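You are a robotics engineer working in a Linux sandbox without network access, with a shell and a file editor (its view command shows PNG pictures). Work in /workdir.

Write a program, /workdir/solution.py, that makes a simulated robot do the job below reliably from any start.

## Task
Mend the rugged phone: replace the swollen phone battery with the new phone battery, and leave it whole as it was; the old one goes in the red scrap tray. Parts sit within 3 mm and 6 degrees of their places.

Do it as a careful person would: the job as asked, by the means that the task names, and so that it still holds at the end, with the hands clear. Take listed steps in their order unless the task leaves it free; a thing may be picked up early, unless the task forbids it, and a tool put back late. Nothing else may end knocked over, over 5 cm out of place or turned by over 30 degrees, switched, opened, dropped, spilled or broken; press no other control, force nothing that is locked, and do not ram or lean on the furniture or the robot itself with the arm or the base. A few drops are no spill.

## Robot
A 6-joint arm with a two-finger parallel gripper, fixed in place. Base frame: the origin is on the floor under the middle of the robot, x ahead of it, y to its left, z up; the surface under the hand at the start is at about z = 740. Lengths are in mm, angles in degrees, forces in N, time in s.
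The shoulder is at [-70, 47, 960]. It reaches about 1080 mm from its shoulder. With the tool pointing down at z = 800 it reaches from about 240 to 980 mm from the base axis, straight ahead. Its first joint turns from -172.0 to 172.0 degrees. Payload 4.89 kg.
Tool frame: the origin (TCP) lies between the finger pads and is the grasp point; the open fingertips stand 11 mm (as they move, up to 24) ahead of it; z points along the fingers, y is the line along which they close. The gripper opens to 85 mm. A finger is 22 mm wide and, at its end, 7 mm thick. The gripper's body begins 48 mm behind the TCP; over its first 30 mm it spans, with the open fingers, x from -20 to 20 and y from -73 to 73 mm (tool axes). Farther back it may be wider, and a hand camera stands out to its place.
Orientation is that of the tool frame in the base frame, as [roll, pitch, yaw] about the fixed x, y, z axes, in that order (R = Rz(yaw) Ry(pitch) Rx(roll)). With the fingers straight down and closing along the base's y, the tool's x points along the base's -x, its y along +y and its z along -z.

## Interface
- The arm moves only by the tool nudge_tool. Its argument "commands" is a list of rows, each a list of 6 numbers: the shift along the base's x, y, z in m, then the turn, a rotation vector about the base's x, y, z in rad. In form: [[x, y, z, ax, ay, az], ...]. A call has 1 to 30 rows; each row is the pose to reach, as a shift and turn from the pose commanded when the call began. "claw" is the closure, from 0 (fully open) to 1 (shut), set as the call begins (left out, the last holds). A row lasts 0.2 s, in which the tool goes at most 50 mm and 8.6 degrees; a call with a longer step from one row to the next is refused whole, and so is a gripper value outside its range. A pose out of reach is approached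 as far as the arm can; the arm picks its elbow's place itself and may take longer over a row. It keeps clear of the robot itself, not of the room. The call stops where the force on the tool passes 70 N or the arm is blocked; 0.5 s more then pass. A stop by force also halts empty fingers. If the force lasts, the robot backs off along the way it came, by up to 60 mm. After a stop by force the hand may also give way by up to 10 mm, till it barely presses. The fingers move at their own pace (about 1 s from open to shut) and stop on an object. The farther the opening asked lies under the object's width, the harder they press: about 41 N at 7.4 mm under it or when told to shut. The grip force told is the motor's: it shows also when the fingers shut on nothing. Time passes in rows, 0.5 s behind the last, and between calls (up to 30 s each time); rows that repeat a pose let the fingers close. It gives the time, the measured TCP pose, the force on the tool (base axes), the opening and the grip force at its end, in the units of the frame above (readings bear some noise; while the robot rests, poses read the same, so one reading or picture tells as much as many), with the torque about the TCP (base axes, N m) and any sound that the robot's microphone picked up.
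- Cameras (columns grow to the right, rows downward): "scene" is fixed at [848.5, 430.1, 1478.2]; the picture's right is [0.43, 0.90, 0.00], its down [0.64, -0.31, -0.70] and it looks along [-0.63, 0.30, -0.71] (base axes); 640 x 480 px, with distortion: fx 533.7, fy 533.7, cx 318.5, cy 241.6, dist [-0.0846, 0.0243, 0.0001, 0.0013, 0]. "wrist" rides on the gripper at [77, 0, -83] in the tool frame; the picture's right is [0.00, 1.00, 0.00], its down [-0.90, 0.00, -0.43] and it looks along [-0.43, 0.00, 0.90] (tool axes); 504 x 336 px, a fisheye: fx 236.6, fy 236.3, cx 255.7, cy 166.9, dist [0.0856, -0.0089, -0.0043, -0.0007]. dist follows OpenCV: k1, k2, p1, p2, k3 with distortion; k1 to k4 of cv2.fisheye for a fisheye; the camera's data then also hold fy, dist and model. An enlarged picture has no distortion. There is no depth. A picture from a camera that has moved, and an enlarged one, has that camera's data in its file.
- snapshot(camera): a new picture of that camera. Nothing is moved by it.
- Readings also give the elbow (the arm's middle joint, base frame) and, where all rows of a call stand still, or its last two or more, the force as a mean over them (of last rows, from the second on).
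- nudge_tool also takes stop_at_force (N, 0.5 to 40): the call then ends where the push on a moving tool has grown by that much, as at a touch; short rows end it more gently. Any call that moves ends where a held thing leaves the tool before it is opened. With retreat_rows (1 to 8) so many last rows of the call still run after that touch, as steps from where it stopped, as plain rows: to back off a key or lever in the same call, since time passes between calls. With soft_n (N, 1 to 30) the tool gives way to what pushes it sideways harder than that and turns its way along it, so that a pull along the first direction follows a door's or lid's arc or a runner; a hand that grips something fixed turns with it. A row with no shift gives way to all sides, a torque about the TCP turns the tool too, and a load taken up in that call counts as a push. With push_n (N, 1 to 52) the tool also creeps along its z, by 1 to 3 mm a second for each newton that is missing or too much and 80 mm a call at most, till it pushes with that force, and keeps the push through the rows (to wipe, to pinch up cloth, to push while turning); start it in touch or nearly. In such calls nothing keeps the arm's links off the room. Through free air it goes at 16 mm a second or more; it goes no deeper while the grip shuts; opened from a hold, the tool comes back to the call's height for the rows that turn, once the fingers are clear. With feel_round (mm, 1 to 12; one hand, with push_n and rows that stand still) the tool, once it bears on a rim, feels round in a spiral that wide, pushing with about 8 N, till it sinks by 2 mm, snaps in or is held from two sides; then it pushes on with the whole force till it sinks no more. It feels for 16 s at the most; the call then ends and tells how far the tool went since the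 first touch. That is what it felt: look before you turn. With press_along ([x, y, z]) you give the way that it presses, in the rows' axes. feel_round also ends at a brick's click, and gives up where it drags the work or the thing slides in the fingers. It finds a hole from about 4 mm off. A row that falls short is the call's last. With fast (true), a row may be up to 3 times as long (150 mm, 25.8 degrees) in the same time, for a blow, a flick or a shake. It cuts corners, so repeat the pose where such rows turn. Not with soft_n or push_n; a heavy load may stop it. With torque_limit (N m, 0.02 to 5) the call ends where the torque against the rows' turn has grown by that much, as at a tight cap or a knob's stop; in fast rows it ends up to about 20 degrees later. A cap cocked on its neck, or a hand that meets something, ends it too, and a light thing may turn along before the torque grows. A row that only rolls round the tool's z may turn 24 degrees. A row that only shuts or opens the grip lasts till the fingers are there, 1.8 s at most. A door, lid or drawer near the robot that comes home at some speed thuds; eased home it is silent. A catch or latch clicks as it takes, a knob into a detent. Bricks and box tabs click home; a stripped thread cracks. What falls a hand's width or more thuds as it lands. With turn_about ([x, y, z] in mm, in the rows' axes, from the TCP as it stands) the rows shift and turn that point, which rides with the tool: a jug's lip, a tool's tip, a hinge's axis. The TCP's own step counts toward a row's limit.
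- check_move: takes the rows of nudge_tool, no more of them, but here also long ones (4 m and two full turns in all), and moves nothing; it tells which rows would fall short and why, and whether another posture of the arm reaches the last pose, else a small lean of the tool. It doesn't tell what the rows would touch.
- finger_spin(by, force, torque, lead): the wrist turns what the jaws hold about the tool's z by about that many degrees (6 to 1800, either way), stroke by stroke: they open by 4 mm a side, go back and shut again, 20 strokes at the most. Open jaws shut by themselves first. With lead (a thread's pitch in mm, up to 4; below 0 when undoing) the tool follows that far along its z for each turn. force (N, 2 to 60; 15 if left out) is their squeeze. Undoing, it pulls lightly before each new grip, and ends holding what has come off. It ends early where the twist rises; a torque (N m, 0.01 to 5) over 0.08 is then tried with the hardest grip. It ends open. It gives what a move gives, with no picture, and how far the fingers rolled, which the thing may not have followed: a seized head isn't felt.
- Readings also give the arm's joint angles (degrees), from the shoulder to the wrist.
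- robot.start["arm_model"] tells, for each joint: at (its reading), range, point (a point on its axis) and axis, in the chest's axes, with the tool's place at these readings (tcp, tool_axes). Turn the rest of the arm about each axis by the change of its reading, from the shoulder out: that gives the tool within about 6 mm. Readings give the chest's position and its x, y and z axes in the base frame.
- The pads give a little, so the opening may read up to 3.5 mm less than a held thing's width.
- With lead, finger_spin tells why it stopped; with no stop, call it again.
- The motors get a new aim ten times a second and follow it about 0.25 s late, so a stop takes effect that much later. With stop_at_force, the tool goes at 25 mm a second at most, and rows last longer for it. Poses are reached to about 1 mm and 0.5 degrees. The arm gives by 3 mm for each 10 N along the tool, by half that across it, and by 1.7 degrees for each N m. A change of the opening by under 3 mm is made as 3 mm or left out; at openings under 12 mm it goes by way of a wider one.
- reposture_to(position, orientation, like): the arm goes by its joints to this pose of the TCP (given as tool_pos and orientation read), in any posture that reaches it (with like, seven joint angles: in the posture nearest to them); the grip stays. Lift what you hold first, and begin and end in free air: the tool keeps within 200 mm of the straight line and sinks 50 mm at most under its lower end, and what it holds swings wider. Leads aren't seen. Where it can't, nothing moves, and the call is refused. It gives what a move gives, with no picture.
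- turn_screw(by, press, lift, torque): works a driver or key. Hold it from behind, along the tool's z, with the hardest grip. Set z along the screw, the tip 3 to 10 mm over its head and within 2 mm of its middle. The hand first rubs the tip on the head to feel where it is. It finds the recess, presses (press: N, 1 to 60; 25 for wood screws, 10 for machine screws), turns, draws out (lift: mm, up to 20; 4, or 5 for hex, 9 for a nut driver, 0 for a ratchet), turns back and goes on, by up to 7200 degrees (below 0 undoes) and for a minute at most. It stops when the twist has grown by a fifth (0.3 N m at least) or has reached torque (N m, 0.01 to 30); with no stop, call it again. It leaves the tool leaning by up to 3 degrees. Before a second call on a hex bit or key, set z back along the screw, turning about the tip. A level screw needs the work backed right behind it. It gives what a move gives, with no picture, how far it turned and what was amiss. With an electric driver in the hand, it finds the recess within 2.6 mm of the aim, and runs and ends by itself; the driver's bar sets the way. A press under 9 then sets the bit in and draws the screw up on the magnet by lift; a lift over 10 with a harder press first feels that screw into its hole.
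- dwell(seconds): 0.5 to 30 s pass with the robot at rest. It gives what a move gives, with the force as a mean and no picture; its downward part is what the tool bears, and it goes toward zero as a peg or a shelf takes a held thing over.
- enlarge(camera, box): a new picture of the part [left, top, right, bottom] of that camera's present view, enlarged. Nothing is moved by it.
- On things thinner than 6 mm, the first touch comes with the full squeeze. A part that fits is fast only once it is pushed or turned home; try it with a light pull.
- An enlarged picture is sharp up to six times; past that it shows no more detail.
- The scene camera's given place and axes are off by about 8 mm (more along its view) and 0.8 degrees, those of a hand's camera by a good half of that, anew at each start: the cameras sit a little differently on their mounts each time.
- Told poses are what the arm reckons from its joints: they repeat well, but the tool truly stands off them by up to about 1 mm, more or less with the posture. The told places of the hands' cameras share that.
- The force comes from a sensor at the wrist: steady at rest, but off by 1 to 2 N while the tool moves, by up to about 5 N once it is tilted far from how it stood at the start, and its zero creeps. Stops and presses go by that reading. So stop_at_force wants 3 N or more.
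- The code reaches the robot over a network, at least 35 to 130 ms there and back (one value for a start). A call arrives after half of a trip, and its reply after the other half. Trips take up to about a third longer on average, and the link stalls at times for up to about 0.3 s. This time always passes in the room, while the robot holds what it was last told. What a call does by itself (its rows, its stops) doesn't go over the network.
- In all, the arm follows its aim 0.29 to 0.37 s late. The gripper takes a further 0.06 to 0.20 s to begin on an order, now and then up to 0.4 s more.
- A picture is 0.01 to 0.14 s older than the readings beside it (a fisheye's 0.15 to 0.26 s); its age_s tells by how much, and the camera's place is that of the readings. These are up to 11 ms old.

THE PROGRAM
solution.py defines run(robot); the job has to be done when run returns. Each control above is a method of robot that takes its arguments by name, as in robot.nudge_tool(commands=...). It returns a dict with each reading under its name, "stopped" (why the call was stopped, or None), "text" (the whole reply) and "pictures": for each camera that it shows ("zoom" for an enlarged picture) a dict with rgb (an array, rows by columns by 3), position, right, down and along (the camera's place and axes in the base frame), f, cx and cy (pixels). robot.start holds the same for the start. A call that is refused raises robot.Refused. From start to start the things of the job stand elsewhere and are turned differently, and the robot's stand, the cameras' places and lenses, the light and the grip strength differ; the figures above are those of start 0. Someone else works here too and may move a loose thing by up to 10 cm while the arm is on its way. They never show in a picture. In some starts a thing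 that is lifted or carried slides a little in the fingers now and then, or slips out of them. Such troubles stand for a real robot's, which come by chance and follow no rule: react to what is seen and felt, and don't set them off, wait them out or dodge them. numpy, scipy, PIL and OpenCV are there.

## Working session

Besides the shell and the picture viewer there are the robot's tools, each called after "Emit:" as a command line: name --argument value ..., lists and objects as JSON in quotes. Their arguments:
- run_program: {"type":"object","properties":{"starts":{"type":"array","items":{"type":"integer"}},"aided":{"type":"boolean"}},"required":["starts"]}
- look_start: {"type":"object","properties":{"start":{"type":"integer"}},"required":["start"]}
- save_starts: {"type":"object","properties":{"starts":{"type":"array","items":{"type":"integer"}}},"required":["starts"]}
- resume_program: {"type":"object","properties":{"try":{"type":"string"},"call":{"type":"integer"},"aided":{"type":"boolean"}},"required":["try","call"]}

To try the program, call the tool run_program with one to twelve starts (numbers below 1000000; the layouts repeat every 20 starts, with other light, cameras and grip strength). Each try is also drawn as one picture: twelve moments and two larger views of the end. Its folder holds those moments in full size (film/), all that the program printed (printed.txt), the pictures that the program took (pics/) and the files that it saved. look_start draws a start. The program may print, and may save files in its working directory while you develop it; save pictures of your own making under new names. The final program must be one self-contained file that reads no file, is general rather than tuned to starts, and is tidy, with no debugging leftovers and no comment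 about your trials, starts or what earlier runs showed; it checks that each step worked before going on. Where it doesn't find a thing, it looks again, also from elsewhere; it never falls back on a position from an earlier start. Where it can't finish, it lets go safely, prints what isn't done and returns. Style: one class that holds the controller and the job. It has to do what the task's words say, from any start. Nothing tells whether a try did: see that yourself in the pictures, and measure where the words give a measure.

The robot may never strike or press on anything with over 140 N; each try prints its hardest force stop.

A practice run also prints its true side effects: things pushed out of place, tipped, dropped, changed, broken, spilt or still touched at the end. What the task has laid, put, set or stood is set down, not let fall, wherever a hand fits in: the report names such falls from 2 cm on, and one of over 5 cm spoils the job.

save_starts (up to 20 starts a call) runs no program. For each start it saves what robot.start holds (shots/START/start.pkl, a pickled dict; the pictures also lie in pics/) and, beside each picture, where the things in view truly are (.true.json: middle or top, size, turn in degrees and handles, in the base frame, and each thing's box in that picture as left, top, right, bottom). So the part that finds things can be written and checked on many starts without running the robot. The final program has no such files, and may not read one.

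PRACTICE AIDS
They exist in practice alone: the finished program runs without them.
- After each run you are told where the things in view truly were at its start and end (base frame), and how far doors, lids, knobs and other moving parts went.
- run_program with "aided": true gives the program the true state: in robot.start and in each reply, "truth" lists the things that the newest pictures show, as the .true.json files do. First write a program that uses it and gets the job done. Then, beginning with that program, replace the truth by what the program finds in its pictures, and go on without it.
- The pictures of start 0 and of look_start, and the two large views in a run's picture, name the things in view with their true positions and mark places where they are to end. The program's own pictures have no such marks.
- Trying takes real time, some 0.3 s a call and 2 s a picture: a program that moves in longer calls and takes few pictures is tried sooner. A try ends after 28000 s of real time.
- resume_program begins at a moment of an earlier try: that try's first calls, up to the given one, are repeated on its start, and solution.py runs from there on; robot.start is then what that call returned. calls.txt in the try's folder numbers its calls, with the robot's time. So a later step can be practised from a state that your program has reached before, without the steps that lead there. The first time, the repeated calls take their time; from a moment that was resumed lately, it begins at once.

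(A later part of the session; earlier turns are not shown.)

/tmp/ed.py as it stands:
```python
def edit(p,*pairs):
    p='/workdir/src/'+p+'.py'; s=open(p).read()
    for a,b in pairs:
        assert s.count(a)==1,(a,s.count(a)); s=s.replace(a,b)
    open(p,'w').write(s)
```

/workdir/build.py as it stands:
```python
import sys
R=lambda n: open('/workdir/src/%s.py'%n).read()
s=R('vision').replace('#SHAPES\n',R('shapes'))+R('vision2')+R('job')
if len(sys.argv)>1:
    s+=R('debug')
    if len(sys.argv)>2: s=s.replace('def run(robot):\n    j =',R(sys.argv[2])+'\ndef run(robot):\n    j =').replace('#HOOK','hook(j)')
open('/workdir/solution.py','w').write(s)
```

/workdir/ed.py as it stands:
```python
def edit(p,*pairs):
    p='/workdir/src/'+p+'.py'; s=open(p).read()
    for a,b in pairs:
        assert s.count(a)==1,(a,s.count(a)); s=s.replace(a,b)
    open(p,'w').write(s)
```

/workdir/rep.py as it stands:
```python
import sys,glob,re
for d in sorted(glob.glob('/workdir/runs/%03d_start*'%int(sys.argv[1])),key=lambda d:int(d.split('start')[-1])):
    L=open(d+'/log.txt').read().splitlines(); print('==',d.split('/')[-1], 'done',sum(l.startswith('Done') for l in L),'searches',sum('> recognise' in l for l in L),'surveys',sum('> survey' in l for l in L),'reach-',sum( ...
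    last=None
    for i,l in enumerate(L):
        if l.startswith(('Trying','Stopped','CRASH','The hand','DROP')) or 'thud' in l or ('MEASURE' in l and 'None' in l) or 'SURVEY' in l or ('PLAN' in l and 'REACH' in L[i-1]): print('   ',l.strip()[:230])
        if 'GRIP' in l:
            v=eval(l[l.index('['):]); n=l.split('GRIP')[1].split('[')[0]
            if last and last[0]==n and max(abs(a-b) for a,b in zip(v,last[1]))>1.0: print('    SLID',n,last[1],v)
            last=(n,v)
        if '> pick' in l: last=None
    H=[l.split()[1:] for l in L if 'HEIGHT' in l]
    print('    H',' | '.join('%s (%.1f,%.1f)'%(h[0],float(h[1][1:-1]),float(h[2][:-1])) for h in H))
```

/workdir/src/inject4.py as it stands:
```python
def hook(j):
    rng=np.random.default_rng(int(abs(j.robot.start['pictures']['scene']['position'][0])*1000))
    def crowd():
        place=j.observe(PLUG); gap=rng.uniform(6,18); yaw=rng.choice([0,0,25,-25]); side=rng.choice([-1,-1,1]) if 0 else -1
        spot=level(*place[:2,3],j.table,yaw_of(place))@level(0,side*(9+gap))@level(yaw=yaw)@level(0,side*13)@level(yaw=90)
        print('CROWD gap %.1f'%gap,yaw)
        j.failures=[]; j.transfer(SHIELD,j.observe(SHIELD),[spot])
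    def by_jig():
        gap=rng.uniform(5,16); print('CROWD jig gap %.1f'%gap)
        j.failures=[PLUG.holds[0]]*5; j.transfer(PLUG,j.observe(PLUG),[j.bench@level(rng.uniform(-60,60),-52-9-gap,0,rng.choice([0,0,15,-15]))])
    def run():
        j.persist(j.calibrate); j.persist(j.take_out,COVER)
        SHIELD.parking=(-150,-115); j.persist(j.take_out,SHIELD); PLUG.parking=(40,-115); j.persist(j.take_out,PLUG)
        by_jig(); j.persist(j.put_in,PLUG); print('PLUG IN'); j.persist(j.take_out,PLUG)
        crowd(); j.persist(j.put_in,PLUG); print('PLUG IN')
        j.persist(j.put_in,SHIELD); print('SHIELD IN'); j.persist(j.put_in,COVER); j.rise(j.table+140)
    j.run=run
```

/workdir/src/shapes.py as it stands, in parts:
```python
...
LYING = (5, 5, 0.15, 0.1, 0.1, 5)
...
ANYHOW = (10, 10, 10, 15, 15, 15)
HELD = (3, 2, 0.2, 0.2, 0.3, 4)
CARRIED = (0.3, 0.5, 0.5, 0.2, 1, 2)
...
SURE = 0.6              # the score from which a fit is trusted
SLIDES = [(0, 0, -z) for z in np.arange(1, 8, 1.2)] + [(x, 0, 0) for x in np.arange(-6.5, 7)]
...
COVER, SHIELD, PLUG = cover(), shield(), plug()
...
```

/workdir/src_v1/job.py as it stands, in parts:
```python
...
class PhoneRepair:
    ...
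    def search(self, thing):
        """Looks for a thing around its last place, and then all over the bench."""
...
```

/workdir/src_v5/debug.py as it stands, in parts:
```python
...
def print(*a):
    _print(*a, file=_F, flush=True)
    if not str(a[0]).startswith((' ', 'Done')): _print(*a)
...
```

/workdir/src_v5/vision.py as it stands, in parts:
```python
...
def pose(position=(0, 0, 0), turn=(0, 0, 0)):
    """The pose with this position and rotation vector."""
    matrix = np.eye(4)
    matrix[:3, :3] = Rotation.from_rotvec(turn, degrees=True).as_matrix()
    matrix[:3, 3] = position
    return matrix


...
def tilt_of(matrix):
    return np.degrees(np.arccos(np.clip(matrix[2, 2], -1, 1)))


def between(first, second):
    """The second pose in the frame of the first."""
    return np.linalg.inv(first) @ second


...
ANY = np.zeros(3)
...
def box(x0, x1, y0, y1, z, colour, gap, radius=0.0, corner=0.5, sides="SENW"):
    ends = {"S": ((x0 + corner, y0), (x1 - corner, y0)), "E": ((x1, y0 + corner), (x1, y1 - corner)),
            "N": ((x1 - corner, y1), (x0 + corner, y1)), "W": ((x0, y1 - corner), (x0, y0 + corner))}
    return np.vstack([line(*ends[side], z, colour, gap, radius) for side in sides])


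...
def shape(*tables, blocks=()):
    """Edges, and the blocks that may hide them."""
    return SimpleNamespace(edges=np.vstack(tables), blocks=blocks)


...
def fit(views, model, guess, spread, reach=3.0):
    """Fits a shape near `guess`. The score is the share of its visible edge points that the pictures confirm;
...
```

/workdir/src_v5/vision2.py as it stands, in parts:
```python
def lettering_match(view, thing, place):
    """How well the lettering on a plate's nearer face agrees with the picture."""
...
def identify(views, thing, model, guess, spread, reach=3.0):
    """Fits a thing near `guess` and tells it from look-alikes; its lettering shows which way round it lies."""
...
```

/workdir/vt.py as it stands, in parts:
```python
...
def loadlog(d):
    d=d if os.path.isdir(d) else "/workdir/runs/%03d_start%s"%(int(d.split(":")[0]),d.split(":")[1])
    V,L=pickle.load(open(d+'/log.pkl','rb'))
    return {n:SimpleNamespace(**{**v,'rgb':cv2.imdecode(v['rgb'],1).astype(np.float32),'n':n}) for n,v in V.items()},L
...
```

```bash
cd /workdir && python3 - <<'E'
s=open('src/inject4.py').read()
s=s.replace("""        by_jig(); j.persist""","""        guard(by_jig); j.persist""").replace("""        crowd(); j.persist""","""        guard(crowd); j.persist""").replace("""    def run():
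""","""    def guard(f):
        try: f()
        except Setback as e: print('DROP hook setback',e)
    def run():
""")
open('src/inject4.py','w').write(s)
E
python3 build.py d inject4 && python3 -c "import ast;ast.parse(open('solution.py').read())"
```

```text
(no output)
```

Emit:
run_program --starts '[10,12,15,5,7,17,19,22]' --aided true

```text
start 10: the program ran to its end; ended at 625 s after 382 calls; force stops 0; side effects: none; picture: runs/032_start10/film.png
truly, at the start (base frame, mm): new phone battery middle [63.0, 666.0, 744.0], turned 180.0 degrees; phone back cover middle [210.0, 545.0, 776.0], turned 0.0 degrees; red scrap tray top [435.0, 560.0, 744.0], turned 0.0 degrees
truly, at the end (base frame, mm): new phone battery middle [63.0, 666.0, 744.0], turned 180.0 degrees; phone back cover middle [210.0, 545.0, 776.0], turned 0.0 degrees; red scrap tray top [435.0, 560.0, 744.0], turned 0.0 degrees; scrap tray middle [435.0, 560.0, 751.0], turned 0.0 degrees; leaflet middle [326.0, 811.0, 873.0], turned -2.0 degrees; speed controller middle [635.0, 520.0, 744.0], turned 0.0 degrees; flight controller middle [635.0, 610.0, 744.0], turned 0.0 degrees
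CROWD jig gap 13.7
PLUG IN
CROWD gap 11.2 0
PLUG IN
Trying again: the connector shield slipped out of the fingers.
SHIELD IN
Trying again: the back cover has shifted in the fingers.

start 12: the program ran to its end; ended at 451 s after 298 calls; force stops 0; side effects: none; picture: runs/032_start12/film.png
truly, at the start (base frame, mm): new phone battery middle [349.0, 718.0, 744.0], turned -20.0 degrees; phone back cover middle [310.0, 595.0, 776.0], turned 0.0 degrees; red scrap tray top [535.0, 610.0, 744.0], turned 0.0 degrees
truly, at the end (base frame, mm): new phone battery middle [349.0, 718.0, 744.0], turned -20.0 degrees; phone back cover middle [310.0, 595.0, 776.0], turned 0.0 degrees; red scrap tray top [535.0, 610.0, 744.0], turned 0.0 degrees; scrap tray middle [535.0, 610.0, 751.0], turned 0.0 degrees; leaflet middle [309.0, 868.0, 873.0], turned 1.0 degrees; speed controller middle [735.0, 570.0, 744.0], turned 0.0 degrees; flight controller middle [735.0, 660.0, 744.0], turned 0.0 degrees
CROWD jig gap 14.6
PLUG IN
CROWD gap 17.6 0
PLUG IN
SHIELD IN

start 15: the program ran to its end; ended at 576 s after 380 calls; force stops 0; side effects: none; picture: runs/032_start15/film.png
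truly, at the start (base frame, mm): new phone battery middle [73.0, 646.0, 744.0], turned 74.0 degrees; phone back cover middle [310.0, 645.0, 776.0], turned 0.0 degrees; red scrap tray top [535.0, 660.0, 744.0], turned 0.0 degrees
truly, at the end (base frame, mm): new phone battery middle [73.0, 646.0, 744.0], turned 74.0 degrees; phone back cover middle [310.0, 645.0, 776.0], turned 0.0 degrees; red scrap tray top [535.0, 660.0, 744.0], turned 0.0 degrees; scrap tray middle [535.0, 660.0, 751.0], turned 0.0 degrees; leaflet middle [209.0, 935.0, 873.0], turned 7.0 degrees; speed controller middle [735.0, 620.0, 744.0], turned 0.0 degrees; flight controller middle [735.0, 710.0, 744.0], turned 0.0 degrees
Trying again: the fingers didn't close on the connector shield.
CROWD jig gap 15.5
PLUG IN
CROWD gap 12.5 0
PLUG IN
SHIELD IN

start 5: the program ran to its end; ended at 473 s after 316 calls; force stops 0; side effects: none; picture: runs/032_start5/film.png
truly, at the start (base frame, mm): new phone battery middle [75.0, 488.0, 744.0], turned -52.0 degrees; phone back cover middle [360.0, 545.0, 776.0], turned 0.0 degrees; red scrap tray top [585.0, 560.0, 744.0], turned 0.0 degrees; leaflet middle [275.0, 773.0, 873.0], turned -13.0 degrees; scrap tray middle [585.0, 560.0, 751.0], turned 0.0 degrees
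truly, at the end (base frame, mm): new phone battery middle [75.0, 488.0, 744.0], turned -52.0 degrees; phone back cover middle [360.0, 545.0, 776.0], turned 0.0 degrees; red scrap tray top [585.0, 560.0, 744.0], turned 0.0 degrees; leaflet middle [275.0, 773.0, 873.0], turned -13.0 degrees; scrap tray middle [585.0, 560.0, 751.0], turned 0.0 degrees; speed controller middle [785.0, 520.0, 744.0], turned 0.0 degrees; flight controller middle [785.0, 610.0, 744.0], turned 0.0 degrees
CROWD jig gap 7.4
PLUG IN
CROWD gap 13.4 -25
PLUG IN
SHIELD IN

start 7: the program ran to its end; ended at 475 s after 312 calls; force stops 0; side effects: none; picture: runs/032_start7/film.png
truly, at the start (base frame, mm): new phone battery middle [591.0, 89.0, 744.0], turned -72.0 degrees; phone back cover middle [545.0, -210.0, 776.0], turned -90.0 degrees; red scrap tray top [560.0, -435.0, 744.0], turned -90.0 degrees
truly, at the end (base frame, mm): new phone battery middle [591.0, 89.0, 744.0], turned -72.0 degrees; phone back cover middle [545.0, -210.0, 776.0], turned -90.0 degrees; red scrap tray top [560.0, -435.0, 744.0], turned -90.0 degrees; leaflet middle [786.0, -220.0, 873.0], turned -88.0 degrees; scrap tray middle [560.0, -435.0, 751.0], turned -90.0 degrees; speed controller middle [520.0, -635.0, 744.0], turned -90.0 degrees; flight controller middle [610.0, -635.0, 744.0], turned -90.0 degrees
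CROWD jig gap 8.1
PLUG IN
CROWD gap 16.1 0
Trying again: the fingers didn't close on the battery connector.
PLUG IN
SHIELD IN

start 17: the program ran to its end; ended at 489 s after 316 calls; force stops 0; side effects: none; picture: runs/032_start17/film.png
truly, at the start (base frame, mm): new phone battery middle [242.0, 540.0, 744.0], turned 165.0 degrees; phone back cover middle [360.0, 695.0, 776.0], turned 0.0 degrees; red scrap tray top [585.0, 710.0, 744.0], turned 0.0 degrees; scrap tray middle [585.0, 710.0, 751.0], turned 0.0 degrees
truly, at the end (base frame, mm): new phone battery middle [242.0, 540.0, 744.0], turned 165.0 degrees; phone back cover middle [360.0, 695.0, 776.0], turned 0.0 degrees; red scrap tray top [585.0, 710.0, 744.0], turned 0.0 degrees; scrap tray middle [585.0, 710.0, 751.0], turned 0.0 degrees; leaflet middle [433.0, 944.0, 873.0], turned 16.0 degrees; speed controller middle [785.0, 670.0, 744.0], turned 0.0 degrees; flight controller middle [785.0, 760.0, 744.0], turned 0.0 degrees
CROWD jig gap 15.4
PLUG IN
CROWD gap 6.4 -25
PLUG IN
SHIELD IN

start 19: the program ran to its end; ended at 468 s after 316 calls; force stops 0; side effects: none; picture: runs/032_start19/film.png
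truly, at the start (base frame, mm): new phone battery middle [217.0, 399.0, 744.0], turned 23.0 degrees; phone back cover middle [310.0, 545.0, 776.0], turned 0.0 degrees; red scrap tray top [535.0, 560.0, 744.0], turned 0.0 degrees
truly, at the end (base frame, mm): new phone battery middle [217.0, 399.0, 744.0], turned 23.0 degrees; phone back cover middle [310.0, 545.0, 776.0], turned 0.0 degrees; red scrap tray top [535.0, 560.0, 744.0], turned 0.0 degrees; leaflet middle [275.0, 776.0, 873.0], turned -8.0 degrees; scrap tray middle [535.0, 560.0, 751.0], turned 0.0 degrees; speed controller middle [735.0, 520.0, 744.0], turned 0.0 degrees; flight controller middle [735.0, 610.0, 744.0], turned 0.0 degrees
CROWD jig gap 8.2
PLUG IN
CROWD gap 8.4 25
PLUG IN
SHIELD IN

start 22: the program ran to its end; ended at 478 s after 307 calls; force stops 0; side effects: none; picture: runs/032_start22/film.png
truly, at the start (base frame, mm): new phone battery middle [265.0, 631.0, 744.0], turned 173.0 degrees; phone back cover middle [260.0, 545.0, 776.0], turned 0.0 degrees; red scrap tray top [485.0, 560.0, 744.0], turned 0.0 degrees
truly, at the end (base frame, mm): new phone battery middle [265.0, 631.0, 744.0], turned 173.0 degrees; phone back cover middle [260.0, 545.0, 776.0], turned 0.0 degrees; red scrap tray top [485.0, 560.0, 744.0], turned 0.0 degrees; scrap tray middle [485.0, 560.0, 751.0], turned 0.0 degrees; leaflet middle [301.0, 802.0, 873.0], turned -2.0 degrees; speed controller middle [685.0, 520.0, 744.0], turned 0.0 degrees; flight controller middle [685.0, 610.0, 744.0], turned 0.0 degrees
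CROWD jig gap 13.5
PLUG IN
CROWD gap 12.3 25
PLUG IN
SHIELD IN
```

```bash
cd /workdir; python3 rep.py 32 | cut -c1-220 | head -120
```

```text
== 032_start5 done 0 searches 2 surveys 0 reach- 0 ['t473']
    PLAN 1s battery connector axis 0 grasp [40.25, -112.73, 5.14, 0.0, 9.17, 89.95] room 2.0 goal [19.68, -65.08, 5.14, 0.0, 9.17, 90.0] part [12.18, -68.36, -22.0, 0.0, 0.0, -0.0]
    PLAN 2s battery connector axis 0 grasp [20.18, -67.87, 5.4, 0.0, 0.0, 89.89] room 2.2 goal [40.0, -122.0, 5.4, 0.0, -0.0, -90.0] part [47.5, -122.0, -22.0, 0.0, 0.0, 180.0]
    PLAN 2s battery connector axis 0 grasp [39.64, -115.39, 5.4, 0.0, 0.0, 89.97] room 2.2 goal [94.0, -106.0, 5.4, 0.0, -0.0, -90.0] part [101.5, -106.0, -22.0, 0.0, 0.0, 180.0]
    H 1.51 (-0.0,-0.3) | 1.41 (-0.2,0.1) | 0.58 (0.5,0.4) | 1.24 (-0.2,-0.1)
== 032_start7 done 0 searches 3 surveys 0 reach- 0 ['t475']
    PLAN 2s battery connector axis 0 grasp [39.15, -110.43, 5.14, 0.0, 9.17, 89.99] room 2.0 goal [-9.91, -65.81, 5.14, 0.0, 9.17, 90.0] part [-17.41, -69.1, -22.0, -0.0, 0.0, -0.0]
    PLAN 1s battery connector axis 0 grasp [-9.68, -69.4, 5.4, 0.0, 0.0, 89.93] room 2.2 goal [40.0, -116.0, 5.4, 0.0, -0.0, 90.0] part [32.5, -116.0, -22.0, 0.0, 0.0, 0.0]
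    PLAN 2s battery connector axis 1 grasp [32.4, -113.96, 5.5, 0.0, -0.0, -0.01] room 0.1 goal [94.5, -104.0, 5.5, 0.0, -0.0, 0.0] part [94.5, -104.0, -22.0, 0.0, 0.0, 0.0]
    Trying again: the fingers didn't close on the battery connector.
    MEASURE battery connector None
    H 1.32 (0.4,0.1) | 0.93 (0.3,0.2) | 0.66 (0.4,-0.4) | 1.25 (-0.1,-0.4)
== 032_start10 done 0 searches 2 surveys 1 reach- 0 ['t625']
    PLAN 2s battery connector axis 0 grasp [39.2, -112.43, 5.14, 0.0, 9.17, 89.78] room 2.0 goal [-19.89, -71.44, 5.14, 0.0, 9.17, 90.0] part [-27.39, -74.73, -22.0, 0.0, 0.0, -0.0]
    PLAN 2s battery connector axis 0 grasp [-19.35, -74.78, 5.4, 0.0, 0.0, 90.41] room 2.2 goal [40.0, -116.0, 5.4, 0.0, -0.0, 90.0] part [32.5, -116.0, -22.0, 0.0, 0.0, 0.0]
    PLAN 2s battery connector axis 0 grasp [40.07, -115.94, 5.4, 0.0, 0.0, 89.88] room 2.2 goal [102.0, -114.0, 5.4, 0.0, -0.0, 90.0] part [94.5, -114.0, -22.0, -0.0, 0.0, 0.0]
    Trying again: the connector shield slipped out of the fingers.
    SURVEY connector shield [-20.74, 0.45, 6.46, 6.23, -22.97, -13.04]
    PLAN 2s connector shield axis 1 grasp [-26.13, -0.93, 29.88, 5.73, -0.0, -10.6] room 1.9 goal [-145.41, -116.0, 1.63, 0.0, 23.09, 0.0] part [-150.0, -116.0, -22.0, 0.0, 0.0, -0.0]
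    Trying again: the back cover has shifted in the fingers.
    H 1.34 (-0.0,0.2) | 1.15 (-0.1,0.5) | 0.33 (0.5,0.3) | 1.97 (-0.0,0.3) | 1.02 (-0.1,0.3)
== 032_start12 done 0 searches 2 surveys 0 reach- 0 ['t450']
    PLAN 1s battery connector axis 0 grasp [40.09, -112.59, 5.14, 0.0, 9.17, 90.09] room 2.0 goal [-13.29, -78.81, 5.14, 0.0, 9.17, -75.0] part [-6.9, -73.69, -22.0, 0.0, 0.0, -165.0]
    PLAN 1s battery connector axis 0 grasp [-13.64, -75.57, 5.4, 0.0, 0.0, 105.71] room 2.2 goal [44.0, -118.0, 5.4, 0.0, 0.0, 90.0] part [51.5, -118.0, -22.0, 0.0, -0.0, 180.0]
    H 1.35 (0.5,0.2) | 1.34 (0.2,0.3) | 0.65 (0.5,0.4) | 1.14 (0.2,-0.0)
== 032_start15 done 0 searches 4 surveys 2 reach- 0 ['t576']
    MEASURE connector shield None
    MEASURE connector shield None
    MEASURE connector shield None
    SURVEY connector shield [-150.72, -116.65, -22.29, 0.13, 2.43, 0.13]
    PLAN 1s connector shield axis 1 grasp [-152.92, -116.7, -0.11, 0.13, -0.0, 0.12] room 2.1 goal [-153.14, -116.0, 0.06, 0.0, -2.43, -0.0] part [-150.0, -116.0, -22.0, 0.0, 0.0, 0.0]
    Trying again: the fingers didn't close on the connector shield.
    MEASURE connector shield None
    MEASURE connector shield None
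    MEASURE connector shield None
    SURVEY connector shield [-196.19, -153.65, -22.65, 1.28, -1.25, -2.48]
    PLAN 2s connector shield axis 0 grasp [-196.98, -157.12, 6.79, -1.26, -9.16, 87.72] room 2.2 goal [-102.0, -122.84, 7.51, 0.0, -7.89, 90.0] part [-102.0, -120.0, -22.0, -0.0, 0.0, 0.0]
    PLAN 1s battery connector axis 0 grasp [39.29, -109.55, 6.24, -0.0, 27.5, 90.02] room 2.2 goal [-7.25, -69.84, 6.24, 0.0, 27.5, 90.0] part [-14.75, -76.52, -22.0, 0.0, 0.0, -0.0]
    PLAN 2s battery connector axis 0 grasp [-6.52, -76.19, 5.4, 0.0, 0.0, 89.99] room 2.2 goal [50.0, -116.0, 5.4, 0.0, 0.0, 90.0] part [42.5, -116.0, -22.0, -0.0, 0.0, -0.0]
    PLAN 2s battery connector axis 0 grasp [40.11, -115.72, 5.4, 0.0, 0.0, 90.2] room 2.2 goal [102.0, -104.0, 5.4, 0.0, 0.0, 90.0] part [94.5, -104.0, -22.0, 0.0, 0.0, -0.0]
    SLID  battery connector  [0.37, 0.24, -28.48, 0.2, -0.26, -0.25] [0.3, 0.25, -30.04, 0.2, -0.3, -0.17]
    SLID  connector shield  [1.54, 0.02, -25.01, 0.11, -0.01, 0.21] [5.28, 0.17, -26.58, 0.12, 0.24, -0.49]
    H 1.41 (0.3,0.3) | 0.96 (0.0,0.2) | 0.61 (0.0,0.2) | 1.11 (0.2,0.1)
== 032_start17 done 0 searches 2 surveys 0 reach- 0 ['t489']
    PLAN 1s battery connector axis 0 grasp [39.96, -109.94, 5.14, -0.0, 9.17, 90.02] room 2.0 goal [-33.26, -73.08, 5.14, 0.0, 9.17, 90.0] part [-40.76, -76.37, -22.0, -0.0, 0.0, -0.0]
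    PLAN 1s battery connector axis 0 grasp [-33.43, -76.73, 5.4, 0.0, 0.0, 90.15] room 2.2 goal [40.0, -114.0, 5.4, 0.0, 0.0, 90.0] part [32.5, -114.0, -22.0, -0.0, 0.0, 0.0]
    PLAN 1s battery connector axis 0 grasp [39.82, -109.87, 5.4, 0.0, 0.0, 90.05] room 0.6 goal [98.0, -98.0, 5.4, 0.0, 0.0, 90.0] part [90.5, -102.0, -22.0, -0.0, 0.0, 0.0]
    H 1.19 (0.4,0.6) | 1.28 (0.5,-0.0) | 0.27 (0.1,-0.5) | 0.83 (-0.1,-0.0)
== 032_start19 done 0 searches 2 surveys 0 reach- 0 ['t468']
    PLAN 1s battery connector axis 0 grasp [46.44, -112.84, 5.14, -0.0, 9.17, 89.91] room 2.0 goal [-17.3, -65.89, 5.14, 0.0, 9.17, 90.0] part [-24.8, -69.18, -22.0, -0.0, 0.0, -0.0]
    PLAN 1s battery connector axis 0 grasp [-17.39, -68.97, 5.4, 0.0, 0.0, 89.85] room 2.2 goal [48.0, -116.0, 5.4, 0.0, 0.0, 90.0] part [40.5, -116.0, -22.0, 0.0, 0.0, -0.0]
    PLAN 2s battery connector axis 0 grasp [48.03, -107.55, 5.4, 0.0, 0.0, 89.86] room 2.1 goal [118.0, -122.0, 5.4, 0.0, 0.0, -90.0] part [125.5, -114.0, -22.0, 0.0, 0.0, 180.0]
    H 1.29 (-0.0,0.1) | 1.20 (-0.4,-0.1) | 1.14 (-0.1,-0.1) | 1.15 (0.5,0.3)
== 032_start22 done 0 searches 2 surveys 0 reach- 0 ['t478']
    PLAN 1s battery connector axis 0 grasp [39.39, -112.5, 5.14, 0.0, 9.17, 89.9] room 2.0 goal [11.02, -77.72, 5.14, 0.0, 9.17, -75.0] part [17.41, -72.6, -22.0, 0.0, 0.0, -165.0]
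    PLAN 2s battery connector axis 0 grasp [10.24, -74.72, 5.4, 0.0, 0.0, 105.3] room 2.2 goal [40.0, -128.0, 5.4, 0.0, 0.0, 90.0] part [47.5, -128.0, -22.0, 0.0, -0.0, -180.0]
    PLAN 2s battery connector axis 0 grasp [39.86, -112.63, 5.4, 0.0, 0.0, 89.96] room 1.7 goal [-24.0, -96.0, 5.4, 0.0, 0.0, 90.0] part [-31.5, -100.0, -22.0, -0.0, 0.0, 0.0]
    SLID  connector shield  [1.74, -0.29, -24.77, 0.21, 0.18, 0.03] [4.98, -0.26, -26.3, 0.22, -0.61, -0.61]
    SLID  back cover  [0.28, -0.29, -40.04, 0.1, 0.02, 0.06] [0.34, -0.38, -40.07, 0.11, 0.04, 2.49]
    H 1.56 (0.0,0.3) | 1.23 (0.1,0.0) | 1.16 (0.2,-0.2) | 1.13 (0.1,0.5)
```

```bash
cd /workdir && grep -n -E "fit connector shield|likeness|MEASURE connector shield|SURVEY|> pick|Trying" runs/032_start15/log.txt | cut -c1-170 | head -70; cat show.py | head -40
```

```text
76:  > pick
104:      fit connector shield marks pic [14] 0.15 score 0.95 [-20.67, 0.31, -0.02, 0.0, 0.0, -0.05]
105:      likeness 1.69
106:      likeness 0.51
107:      fit connector shield marks pic [14] 10 score 1.00 [-20.73, 0.39, -0.25, 0.69, 0.62, 0.2]
108:  MEASURE connector shield [-20.67, 0.31, 0.0, 0.0, 0.0, -0.05]
111:  > pick
133:      fit connector shield marks pic [15] 0.15 score 0.60 [-150.07, -116.14, -22.03, -0.0, 0.0, 0.03]
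134:      likeness 1.67
135:      likeness 0.57
136:      fit connector shield marks pic [15] 10 score 0.97 [-149.51, -116.45, -24.0, -0.04, 0.44, 0.0]
137:  MEASURE connector shield None
141:      fit connector shield marks pic [16] 10 score 1.00 [-150.5, -117.01, -23.21, -0.0, -0.01, 0.02]
142:      fit connector shield marks pic [16] 10 score 0.81 [-229.59, -8.24, -19.56, 0.04, -0.06, 163.92]
143:      fit connector shield marks pic [16] 10 score 0.55 [-230.16, 5.25, -21.37, 0.01, 0.0, -15.58]
144:      fit connector shield marks pic [16] 10 score 0.83 [-247.68, -3.69, -31.16, 0.04, 0.09, 164.53]
145:      fit connector shield marks pic [16] 10 score 0.81 [-81.77, 3.22, -21.13, -0.01, 0.01, 1.02]
146:      fit connector shield marks pic [17] 10 score 1.00 [-150.04, -116.61, -24.23, -0.01, 0.17, -0.02]
147:      likeness 1.67
148:      likeness 0.51
152:      fit connector shield marks pic [18] 0.15 score 0.68 [-150.17, -116.19, -22.03, 0.0, 0.01, -0.01]
153:      likeness 1.68
154:      likeness 0.54
155:      fit connector shield marks pic [18] 10 score 1.00 [-149.65, -116.47, -23.75, -0.13, 0.38, -0.04]
156:  MEASURE connector shield None
163:      fit connector shield hull pic [19, 20, 21] 10 score 0.97 [-150.72, -116.65, -22.29, 0.13, 2.43, 0.13]
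167:      fit connector shield marks pic [22] 0.15 score 0.62 [-150.29, -116.27, -22.03, 0.0, 0.01, 0.03]
168:      likeness 1.68
169:      likeness 0.55
170:      fit connector shield marks pic [22] 10 score 1.00 [-149.79, -116.54, -23.74, -0.04, 0.42, -0.01]
171:  MEASURE connector shield None
172:  SURVEY connector shield [-150.72, -116.65, -22.29, 0.13, 2.43, 0.13]
177:  > pick
185:Trying again: the fingers didn't close on the connector shield.
194:      fit connector shield marks pic [24] 0.15 score 0.04 [-151.36, -116.87, -22.0, 0.0, -0.0, -0.29]
195:      likeness 0.29
196:      likeness 0.34
197:      fit connector shield marks pic [24] 0.15 score 0.04 [-151.84, -116.77, -22.0, -0.0, 0.0, 179.99]
198:      fit connector shield marks pic [24] 10 score 0.06 [-152.13, -117.02, -22.02, 0.81, -0.23, 179.27]
199:  MEASURE connector shield None
203:      fit connector shield marks pic [25] 10 score 1.00 [-196.52, -153.81, -23.53, -0.02, 0.0, 177.63]
204:      fit connector shield marks pic [25] 10 score 0.54 [-231.34, -6.9, -21.26, 0.0, 0.02, -15.72]
205:      fit connector shield marks pic [25] 10 score 0.83 [-247.39, -3.51, -31.11, 0.04, 0.09, 164.49]
206:      fit connector shield marks pic [25] 10 score 0.81 [-81.74, 3.23, -20.76, 0.0, 0.0, 0.55]
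207:      fit connector shield marks pic [25] 10 score 0.95 [-243.7, 10.65, -32.06, 0.11, 0.1, 164.58]
208:      fit connector shield marks pic [26] 10 score 1.00 [-196.38, -154.08, -25.16, 0.08, -0.03, 177.63]
209:      likeness 0.58
210:      likeness 1.67
211:      fit connector shield marks pic [26] 10 score 1.00 [-196.38, -154.1, -25.22, -0.16, 0.05, -2.37]
215:      fit connector shield marks pic [27] 0.15 score 0.60 [-196.34, -153.49, -22.03, -0.0, 0.01, -2.3]
216:      likeness 1.67
217:      likeness 0.55
218:      fit connector shield marks pic [27] 10 score 1.00 [-195.87, -153.79, -23.75, 0.01, 0.48, -2.32]
219:  MEASURE connector shield None
226:      fit connector shield hull pic [28, 29, 30] 10 score 0.85 [-196.19, -153.65, -22.65, 1.28, -1.25, -2.48]
230:      fit connector shield marks pic [31] 0.15 score 0.71 [-196.38, -153.35, -22.03, 0.0, 0.01, -2.39]
231:      likeness 1.68
232:      likeness 0.54
233:      fit connector shield marks pic [31] 10 score 1.00 [-195.88, -153.66, -23.73, -0.14, 0.39, -2.42]
234:  MEASURE connector shield None
235:  SURVEY connector shield [-196.19, -153.65, -22.65, 1.28, -1.25, -2.48]
240:  > pick
261:      fit connector shield marks pic [32] 0.15 score 0.62 [-102.1, -118.9, -22.03, 0.0, 0.0, 0.3]
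262:      likeness 1.66
263:      likeness 0.56
264:      fit connector shield marks pic [32] 10 score 0.98 [-102.18, -119.08, -22.87, -0.76, 1.43, 0.01]
265:  MEASURE connector shield [-102.1, -118.9, -22.0, 0.0, 0.0, 0.3]
275:      likeness 1.62
280:  > pick
302:      likeness 1.72
from vt import *
V,L=loadlog(sys.argv[1]); ims=[]
for n in map(int,sys.argv[2:]):
    es=[e for e in L if n in e['ns']]; r=None
    if es:
        e=max(es,key=lambda e:e['score'])
        for k,c in zip(e['ns'],e['cameras']): V[k].camera=c
        r=fit([V[k] for k in e['ns']],getattr(NAMED[e['name']],e['kind']),e['guess'],e['spread'],e['reach']); print(n,e['name'],r.score,p6(between(e['phone'],r.place)) if e['phone'] is not None else p6(r.place))
    im=draw(V[n],r,500); cv2.putText(im,str(n),(5,20),0,.7,(0,255,255),2); ims.append(im)
sheet(ims,min(3,len(ims)))
```

```bash
cd /workdir && python3 show.py 32:15 14 15 18 27 && ls -t v | head -3; cat vt.py | head -50
```

```text
14 connector shield 1.0 [-20.73   0.39  -0.25   0.69   0.62   0.2 ]
15 connector shield 0.9716981132075472 [-149.51 -116.45  -24.     -0.04    0.44    0.  ]
18 connector shield 1.0 [-149.65 -116.47  -23.75   -0.13    0.38   -0.04]
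27 connector shield 1.0 [-195.87 -153.79  -23.75    0.01    0.48   -2.32]
m.png
m2.png
m3.png
import json, glob, sys, time, pickle, os
R_=lambda n: open('/workdir/src/%s.py'%n).read(); exec(R_('vision').replace('#SHAPES',R_('shapes'))+R_('vision2')+(R_('job') if os.environ.get('JOB') else ''))
cv2.setNumThreads(1)
np.set_printoptions(suppress=True,precision=2,linewidth=200)
def p6(T): return np.r_[T[:3,3],Rotation.from_matrix(T[:3,:3]).as_euler('xyz',degrees=True)]
def draw(v,r,W=400,crop=None):
    im=v.rgb[:,:,::-1].astype(np.uint8); o=np.zeros(2); k=W/im.shape[1]
    if crop is not None:
        c=project(v,crop[0]); h=crop[1]/pixel_size(v,crop[0]); o=c-h; k=W/(2*h)
    im=cv2.warpAffine(im,np.array([[k,0,-o[0]*k],[0,k,-o[1]*k]]),(W,W),flags=cv2.INTER_CUBIC)
    for s in (r.sightings if r is not None else []):
        if s.view is not v: continue
        for u,w,e in zip(project(v,apply(r.place,s.points)),s.weight,misses([s],r.place)):
            cv2.circle(im,tuple(np.round((u-o)*k*16).astype(int)),18,(0,255,0) if w>.5 and abs(e)<max(.22,1.25*s.size) else (255,0,255),-1,cv2.LINE_AA,4)
    return im
def sheet(ims,n,out='/workdir/v/m.png'):
    H=max(i.shape[0] for i in ims); ims=[np.pad(i,((0,H-i.shape[0]),(0,0),(0,0))) for i in ims]
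    while len(ims)%n: ims.append(ims[0]*0)
    cv2.imwrite(out,np.vstack([np.hstack(ims[i:i+n]) for i in range(0,len(ims),n)]))
def loadlog(d):
    d=d if os.path.isdir(d) else "/workdir/runs/%03d_start%s"%(int(d.split(":")[0]),d.split(":")[1])
    V,L=pickle.load(open(d+'/log.pkl','rb'))
    return {n:SimpleNamespace(**{**v,'rgb':cv2.imdecode(v['rgb'],1).astype(np.float32),'n':n}) for n,v in V.items()},L
NAMED={t.name:t for t in THINGS}
```

```bash
cd /workdir && cat > t26.py <<'E'
import glob,re,numpy as np,collections
rows=[]
for d in sorted(glob.glob('runs/0[23]*_start*')):
    try: L=open(d+'/log.txt').read().splitlines()
    except: continue
    for i,l in enumerate(L):
        if l.startswith('  MEASURE'):
            k=i-1; F=[]; lk=[]
            while L[k].startswith('      '):
                if 'likeness' in L[k]: lk.append(float(L[k].split()[-1]))
                elif ' fit ' in L[k]: F.append(L[k])
                k-=1
            if len(F)<2: continue
            P=lambda s:(float(re.search(r'score ([\d.]+)',s).group(1)),eval(s[s.rindex('['):]))
            (sl,pl),(sf,pf)=P(F[0]),P(F[1])
            name=F[0].split('fit ')[1].split(' marks')[0]
            rows.append((d[5:],name,sf,max(lk) if lk else 1,sl,pl[2]-pf[2],np.hypot(pl[3],pl[4]),pf[2],'None' not in l))
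by=collections.defaultdict(list)
for r in rows: by[r[1],round(r[7]/10)].append(r)
for n,R in sorted(by.items()):
    G=[r for r in R if r[4]>.8 and r[3]>.8]
    if not G: continue
    A=np.array([r[2:8] for r in G])
    print(n,len(R),len(G),'ok',sum(r[8] for r in G),'flat',np.percentile(A[:,0],[0,5,50]).round(2),'dz',np.percentile(A[:,3],[0,5,50,95,100]).round(1),'tilt',np.percentile(A[:,4],[50,95,100]).round(1))
    for r in G:
        if not r[8]: print('     ',r[0],np.round(r[2:8],2))
E
python3 t26.py
```

```text
('back cover', -2) 203 199 ok 197 flat [0.42 1.   1.  ] dz [-0.9 -0.7 -0.3  0.1  4. ] tilt [0.1 0.3 3. ]
      028_start3 [  0.43   1.     1.     3.91   3.02 -21.98]
      028_start3 [  0.42   1.     1.     3.98   3.   -21.98]
('back cover', 0) 169 169 ok 169 flat [1. 1. 1.] dz [-0.2 -0.1  0.2  0.4  0.5] tilt [0.2 0.3 0.5]
('battery connector', -2) 309 298 ok 298 flat [1. 1. 1.] dz [-0.3  0.   0.3  0.8  1. ] tilt [0.4 0.6 0.7]
('battery connector', 0) 193 193 ok 193 flat [0.93 0.93 0.95] dz [0.  0.2 0.6 1.  1.3] tilt [0.3 0.5 0.7]
('connector shield', -2) 247 234 ok 218 flat [0.5  0.63 0.95] dz [-2.2 -1.7 -0.6 -0.2  0.6] tilt [0.9 1.4 1.7]
      020_start13 [  0.59   1.67   0.96  -0.77   1.47 -22.03]
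      024_start153 [  0.58   1.69   1.    -1.69   0.59 -22.02]
      024_start153 [  0.65   1.68   1.    -1.75   0.48 -22.02]
      024_start153 [  0.77   1.68   1.    -1.52   0.41 -22.02]
      025_start150 [  0.55   1.68   1.    -1.39   0.61 -22.02]
      030_start327 [  0.72   1.68   1.    -1.98   0.3  -22.03]
      030_start327 [  0.73   1.66   0.98  -1.85   0.48 -22.02]
      030_start327 [  0.69   1.66   0.99  -1.92   0.4  -22.02]
      030_start327 [  0.8    1.68   0.99  -1.71   0.36 -22.03]
      031_start10 [  0.64   1.67   0.94  -1.57   0.73 -22.03]
      031_start5 [  0.5    1.66   0.98  -2.23   1.37 -22.01]
      032_start15 [  0.6    1.67   0.97  -1.97   0.44 -22.03]
      032_start15 [  0.68   1.68   1.    -1.72   0.4  -22.03]
      032_start15 [  0.62   1.68   1.    -1.71   0.42 -22.03]
      032_start15 [  0.6    1.67   1.    -1.72   0.48 -22.03]
      032_start15 [  0.71   1.68   1.    -1.7    0.41 -22.03]
('connector shield', -1) 3 3 ok 0 flat [0.5  0.51 0.56] dz [1.8 1.9 2.  2.4 2.4] tilt [12.7 12.9 13. ]
      031_start10 [  0.5    1.43   0.82   1.85  12.95 -10.  ]
      031_start10 [  0.58   1.44   0.82   2.01  12.69 -10.  ]
      031_start10 [  0.56   1.43   0.82   2.42  12.5  -10.  ]
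('connector shield', 0) 172 172 ok 172 flat [0.84 0.92 0.99] dz [-0.4 -0.2  0.   0.4  0.7] tilt [0.6 1.  1.2]
('new battery', -2) 97 91 ok 91 flat [0.87 0.95 1.  ] dz [-2.6 -2.4 -0.7 -0.   0.4] tilt [0.6 2.3 2.7]
('new battery', 0) 62 62 ok 62 flat [0.88 0.94 1.  ] dz [-2.1 -1.6 -0.6  0.3  1. ] tilt [0.7 2.7 3.2]
('scrap tray', -2) 201 201 ok 201 flat [0.87 1.   1.  ] dz [-0.5 -0.2  0.   0.2  0.6] tilt [0.2 0.3 0.4]
('swollen battery', -2) 125 113 ok 113 flat [0.75 0.82 0.91] dz [-0.4 -0.3 -0.   0.4  0.4] tilt [0.2 0.4 1.1]
('swollen battery', 0) 63 62 ok 62 flat [0.81 0.84 0.93] dz [-0.4 -0.2  0.   0.3  0.4] tilt [0.1 0.4 0.5]
```

View /workdir/v/m.png

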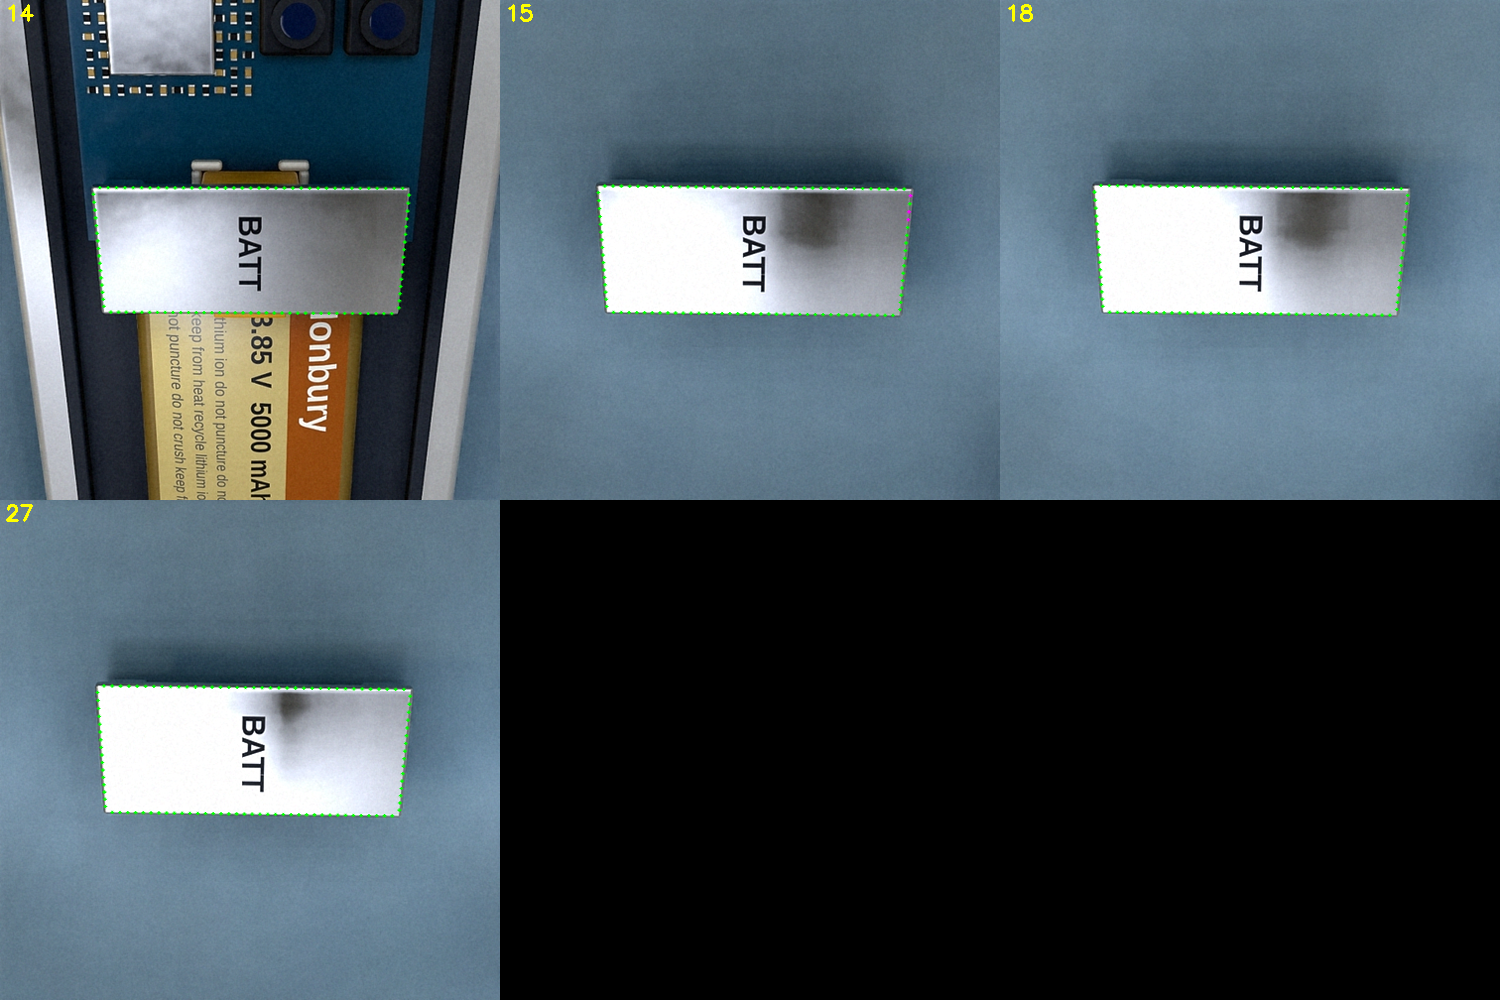

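```bash
cd /workdir && python3 - <<'E'
from ed import edit
edit('job',("""        loose = fit(views, thing.marks, flat.place, ANYHOW, 1.5)
        offset = between(flat.place, loose.place)
        if flat.score > SURE and (flat.score > loose.score - 0.15 or (abs(offset[2, 3]) < 1.5 and tilt_of(offset) < 3)):
""","""        loose = identify(views, thing, thing.marks, flat.place, ANYHOW, 1.5)
        offset = between(flat.place, loose.place)
        confirmed = loose.score > SURE and -3.5 < offset[2, 3] < 1.5 and tilt_of(offset) < 3
        if flat.score > (0.4 if confirmed else max(SURE, loose.score - 0.15)):
"""))
E
cat > t27.py <<'E'
import glob,re,numpy as np,collections
by=collections.defaultdict(list)
for d in sorted(glob.glob('runs/02[4-9]_start*')+glob.glob('runs/03*_start*')):
    try: L=open(d+'/log.txt').read().splitlines()
    except: continue
    for i,l in enumerate(L):
        if l.startswith('  > check_grip'):
            k=i+1; F=[]
            while L[k].startswith('      '): F.append(L[k]); k+=1
            if 'GRIP' not in L[k]: continue
            P=lambda s:float(re.search(r'score ([\d.]+)',s).group(1))
            S=[P(f) for f in F]; name=F[0].split('fit ')[1].split(' marks')[0]
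            kind=F[0].split('] ')[1].split()[0]
            by[name,kind].append((d[5:],S[0],max(S[1:21]),S[-1] if len(S)>21 else -1,L[k].split('GRIP')[1].split('[')[1]))
for n,R in sorted(by.items()):
    A=np.array([r[1:4] for r in R]); print(n,len(R),'first',np.percentile(A[:,0],[0,5,25,50]).round(2),'slid',(A[:,2]>=0).sum())
    for r in R:
        if 'shield' in n[0] and r[3]>=0 or max(r[1],r[3])<=.6: print('     ',r)
E
python3 t27.py
```

```text
('back cover', '0.2') 53 first [0.84 0.94 0.94 0.95] slid 1
('back cover', '0.5') 47 first [0.11 0.93 0.94 0.95] slid 1
      ('032_start10', 0.3, 0.37, -1, '0.3, 0.01, -40.13, 0.3, 0.03, 0.05]')
      ('032_start10', 0.11, 0.33, 0.38, '0.3, 0.01, -40.13, 0.3, 0.03, 0.05]')
('battery connector', '0.2') 73 first [0.95 1.   1.   1.  ] slid 0
('battery connector', '0.5') 61 first [0.26 0.93 0.99 1.  ] slid 3
('connector shield', '0.2') 58 first [0.68 0.81 0.85 0.86] slid 16
      ('024_start153', 0.83, 0.97, 0.97, '2.29, 0.27, -26.54, -0.0, -0.49, 0.08]')
      ('024_start155', 0.87, 1.0, 1.0, '2.13, 0.16, -25.82, -0.1, -0.01, -0.08]')
      ('024_start157', 0.68, 0.98, 0.96, '3.13, 0.14, -25.76, -0.09, -1.6, -0.02]')
      ('024_start177', 0.85, 0.95, 0.95, '3.17, -0.24, -26.29, -0.09, -0.78, 0.19]')
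      ('029_start206', 0.78, 0.92, 0.95, '1.94, 0.22, -26.06, 0.22, -0.02, -0.15]')
      ('029_start317', 0.86, 0.97, 0.97, '2.36, 0.16, -25.97, -0.2, -0.4, -0.06]')
      ('030_start328', 0.86, 0.97, 1.0, '3.5, 0.31, -25.8, 0.09, -0.7, -0.09]')
      ('030_start331', 0.68, 0.89, 0.95, '2.44, 0.38, -26.56, 0.01, 0.73, -0.12]')
      ('031_start10', 0.86, 0.99, 0.99, '2.87, 0.24, -26.53, -0.2, 0.13, -0.14]')
      ('031_start15', 0.9, 1.0, 0.99, '2.7, 0.25, -25.59, -0.21, -0.27, 0.21]')
      ('032_start10', 0.87, 1.0, 0.98, '3.17, 0.07, -26.35, -0.08, -0.43, -0.08]')
      ('032_start10', 0.86, 0.97, 0.96, '2.47, 0.14, -25.84, 0.21, -0.2, 0.06]')
      ('032_start12', 0.86, 0.99, 0.99, '2.36, 0.22, -25.22, -0.01, -0.9, 0.36]')
      ('032_start17', 0.87, 0.97, 0.98, '2.65, 0.28, -25.96, -0.1, -1.01, -0.08]')
      ('032_start5', 0.86, 0.99, 0.99, '2.7, 0.24, -25.5, 0.1, 0.47, 0.14]')
      ('032_start7', 0.86, 1.0, 1.0, '2.51, -0.19, -25.78, -0.09, -1.12, 0.16]')
('connector shield', '0.5') 51 first [0.3  0.34 0.81 0.84] slid 5
      ('028_start1', 0.35, 0.74, 0.77, '3.69, 0.02, -25.58, -0.16, -0.13, -0.42]')
      ('031_start15', 0.3, 0.83, 0.86, '5.28, 0.26, -26.53, -0.17, -0.77, -0.49]')
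      ('031_start5', 0.36, 0.78, 0.79, '3.32, 0.18, -24.74, 0.22, -1.24, -0.21]')
      ('032_start15', 0.33, 0.78, 0.89, '5.28, 0.17, -26.58, 0.12, 0.24, -0.49]')
      ('032_start22', 0.33, 0.77, 0.86, '4.98, -0.26, -26.3, 0.22, -0.61, -0.61]')
('new battery', '0.2') 38 first [0.98 0.99 1.   1.  ] slid 0
('new battery', '0.5') 27 first [0.23 0.46 1.   1.  ] slid 2
```

```bash
cd /workdir && cat > t28.py <<'E'
from vt import *
from multiprocessing import Pool
SIZES=[(12.8,28.3),(12.7,28.2),(12.65,28.1),(12.55,28.05)]
def one(d):
    try: V,L=loadlog(d)
    except Exception: return []
    out=[]; seen=set()
    for e in L:
        if e['name']!=SHIELD.name or e['kind']!='marks' or e['score']<.45 or e['ns'][0] in seen: continue
        if e['spread'] not in (HELD,LYING): continue
        seen.add(e['ns'][0]); v=V[e['ns'][0]]; v.camera=e['cameras'][0]; row=[]
        if lettering_match(v,SHIELD,e['place'])<.6: continue
        for a,b in SIZES:
            m=shape(box(-a,a,-b,b,12,ANY,1.5))
            f=fit([v],m,e['guess'],e['spread'],e['reach'])
            if e['spread']==HELD:
                s=max((fit([v],m,e['guess']@pose(sl),CARRIED,1.5) for sl in SLIDES),key=lambda r:r.score)
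                row.append((f.score,s.score-f.score,*between(e['guess'],f.place)[:2,3]))
            else:
                l=fit([v],m,f.place,ANYHOW,1.5); row.append((f.score,between(f.place,l.place)[2,3],*between(e['guess'],f.place)[:2,3]))
        out.append((('held' if e['spread']==HELD else 'lying')+('T' if between(e['phone'],e['place'])[2,3]<-10 else 'P'),row))
    return out
D=sorted(glob.glob('runs/02[4-9]_start*')+glob.glob('runs/03*_start*'))
R=sum(Pool(os.cpu_count()).map(one,D),[])
for k in ('heldT','heldP','lyingT','lyingP'):
    A=np.array([r for n,r in R if n==k])
    if not len(A): continue
    print(k,len(A))
    for i,s in enumerate(SIZES): print('  ',s,'score',np.percentile(A[:,i,0],[0,5,25,50]),'2nd',np.percentile(A[:,i,1],[0,5,50,95,100]),'>.1:',(A[:,i,1]>.1).sum(),'xy med',np.median(A[:,i,2:],0))
E
nproc; time python3 t28.py
```

```text
2
heldT 58
   (12.8, 28.3) score [0.68 0.81 0.85 0.86] 2nd [-0.    0.02  0.07  0.14  0.3 ] >.1: 16 xy med [-0.08  0.02]
   (12.7, 28.2) score [0.68 0.76 0.87 0.9 ] 2nd [-0.01 -0.01  0.04  0.17  0.24] >.1: 9 xy med [-0.1   0.13]
   (12.65, 28.1) score [0.73 0.77 0.9  0.94] 2nd [-0.05 -0.02  0.02  0.17  0.26] >.1: 5 xy med [-0.09  0.19]
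   (12.55, 28.05) score [0.6  0.65 0.75 0.85] 2nd [-0.03 -0.    0.11  0.32  0.36] >.1: 31 xy med [0.01 0.21]
lyingT 158
   (12.8, 28.3) score [0.46 0.57 0.78 0.95] 2nd [-2.22 -1.73 -0.57  0.08  2.72] >.1: 8 xy med [-0.02  0.13]
   (12.7, 28.2) score [0.47 0.83 0.94 0.97] 2nd [-3.96 -1.31 -0.07  0.4   1.24] >.1: 47 xy med [-0.1   0.12]
   (12.65, 28.1) score [0.45 0.86 0.93 0.97] 2nd [-4.28 -0.89  0.41  0.86  1.58] >.1: 117 xy med [-0.1   0.05]
   (12.55, 28.05) score [0.47 0.56 0.87 0.94] 2nd [-4.02 -0.61  0.7   1.16  1.86] >.1: 119 xy med [-0.16  0.01]
lyingP 102
   (12.8, 28.3) score [0.5  0.92 0.97 1.  ] 2nd [-0.44 -0.23  0.06  0.55  2.42] >.1: 41 xy med [0.07 0.3 ]
   (12.7, 28.2) score [0.49 0.77 0.9  0.95] 2nd [0.   0.21 0.51 1.01 2.69] >.1: 101 xy med [-0.    0.32]
   (12.65, 28.1) score [0.49 0.64 0.72 0.76] 2nd [0.44 0.66 0.97 1.49 2.83] >.1: 102 xy med [-0.04  0.21]
   (12.55, 28.05) score [0.35 0.59 0.64 0.7 ] 2nd [0.66 0.91 1.23 1.75 3.32] >.1: 102 xy med [-0.11  0.1 ]
real	1m49.779s
user	3m15.526s
sys	0m7.773s
```

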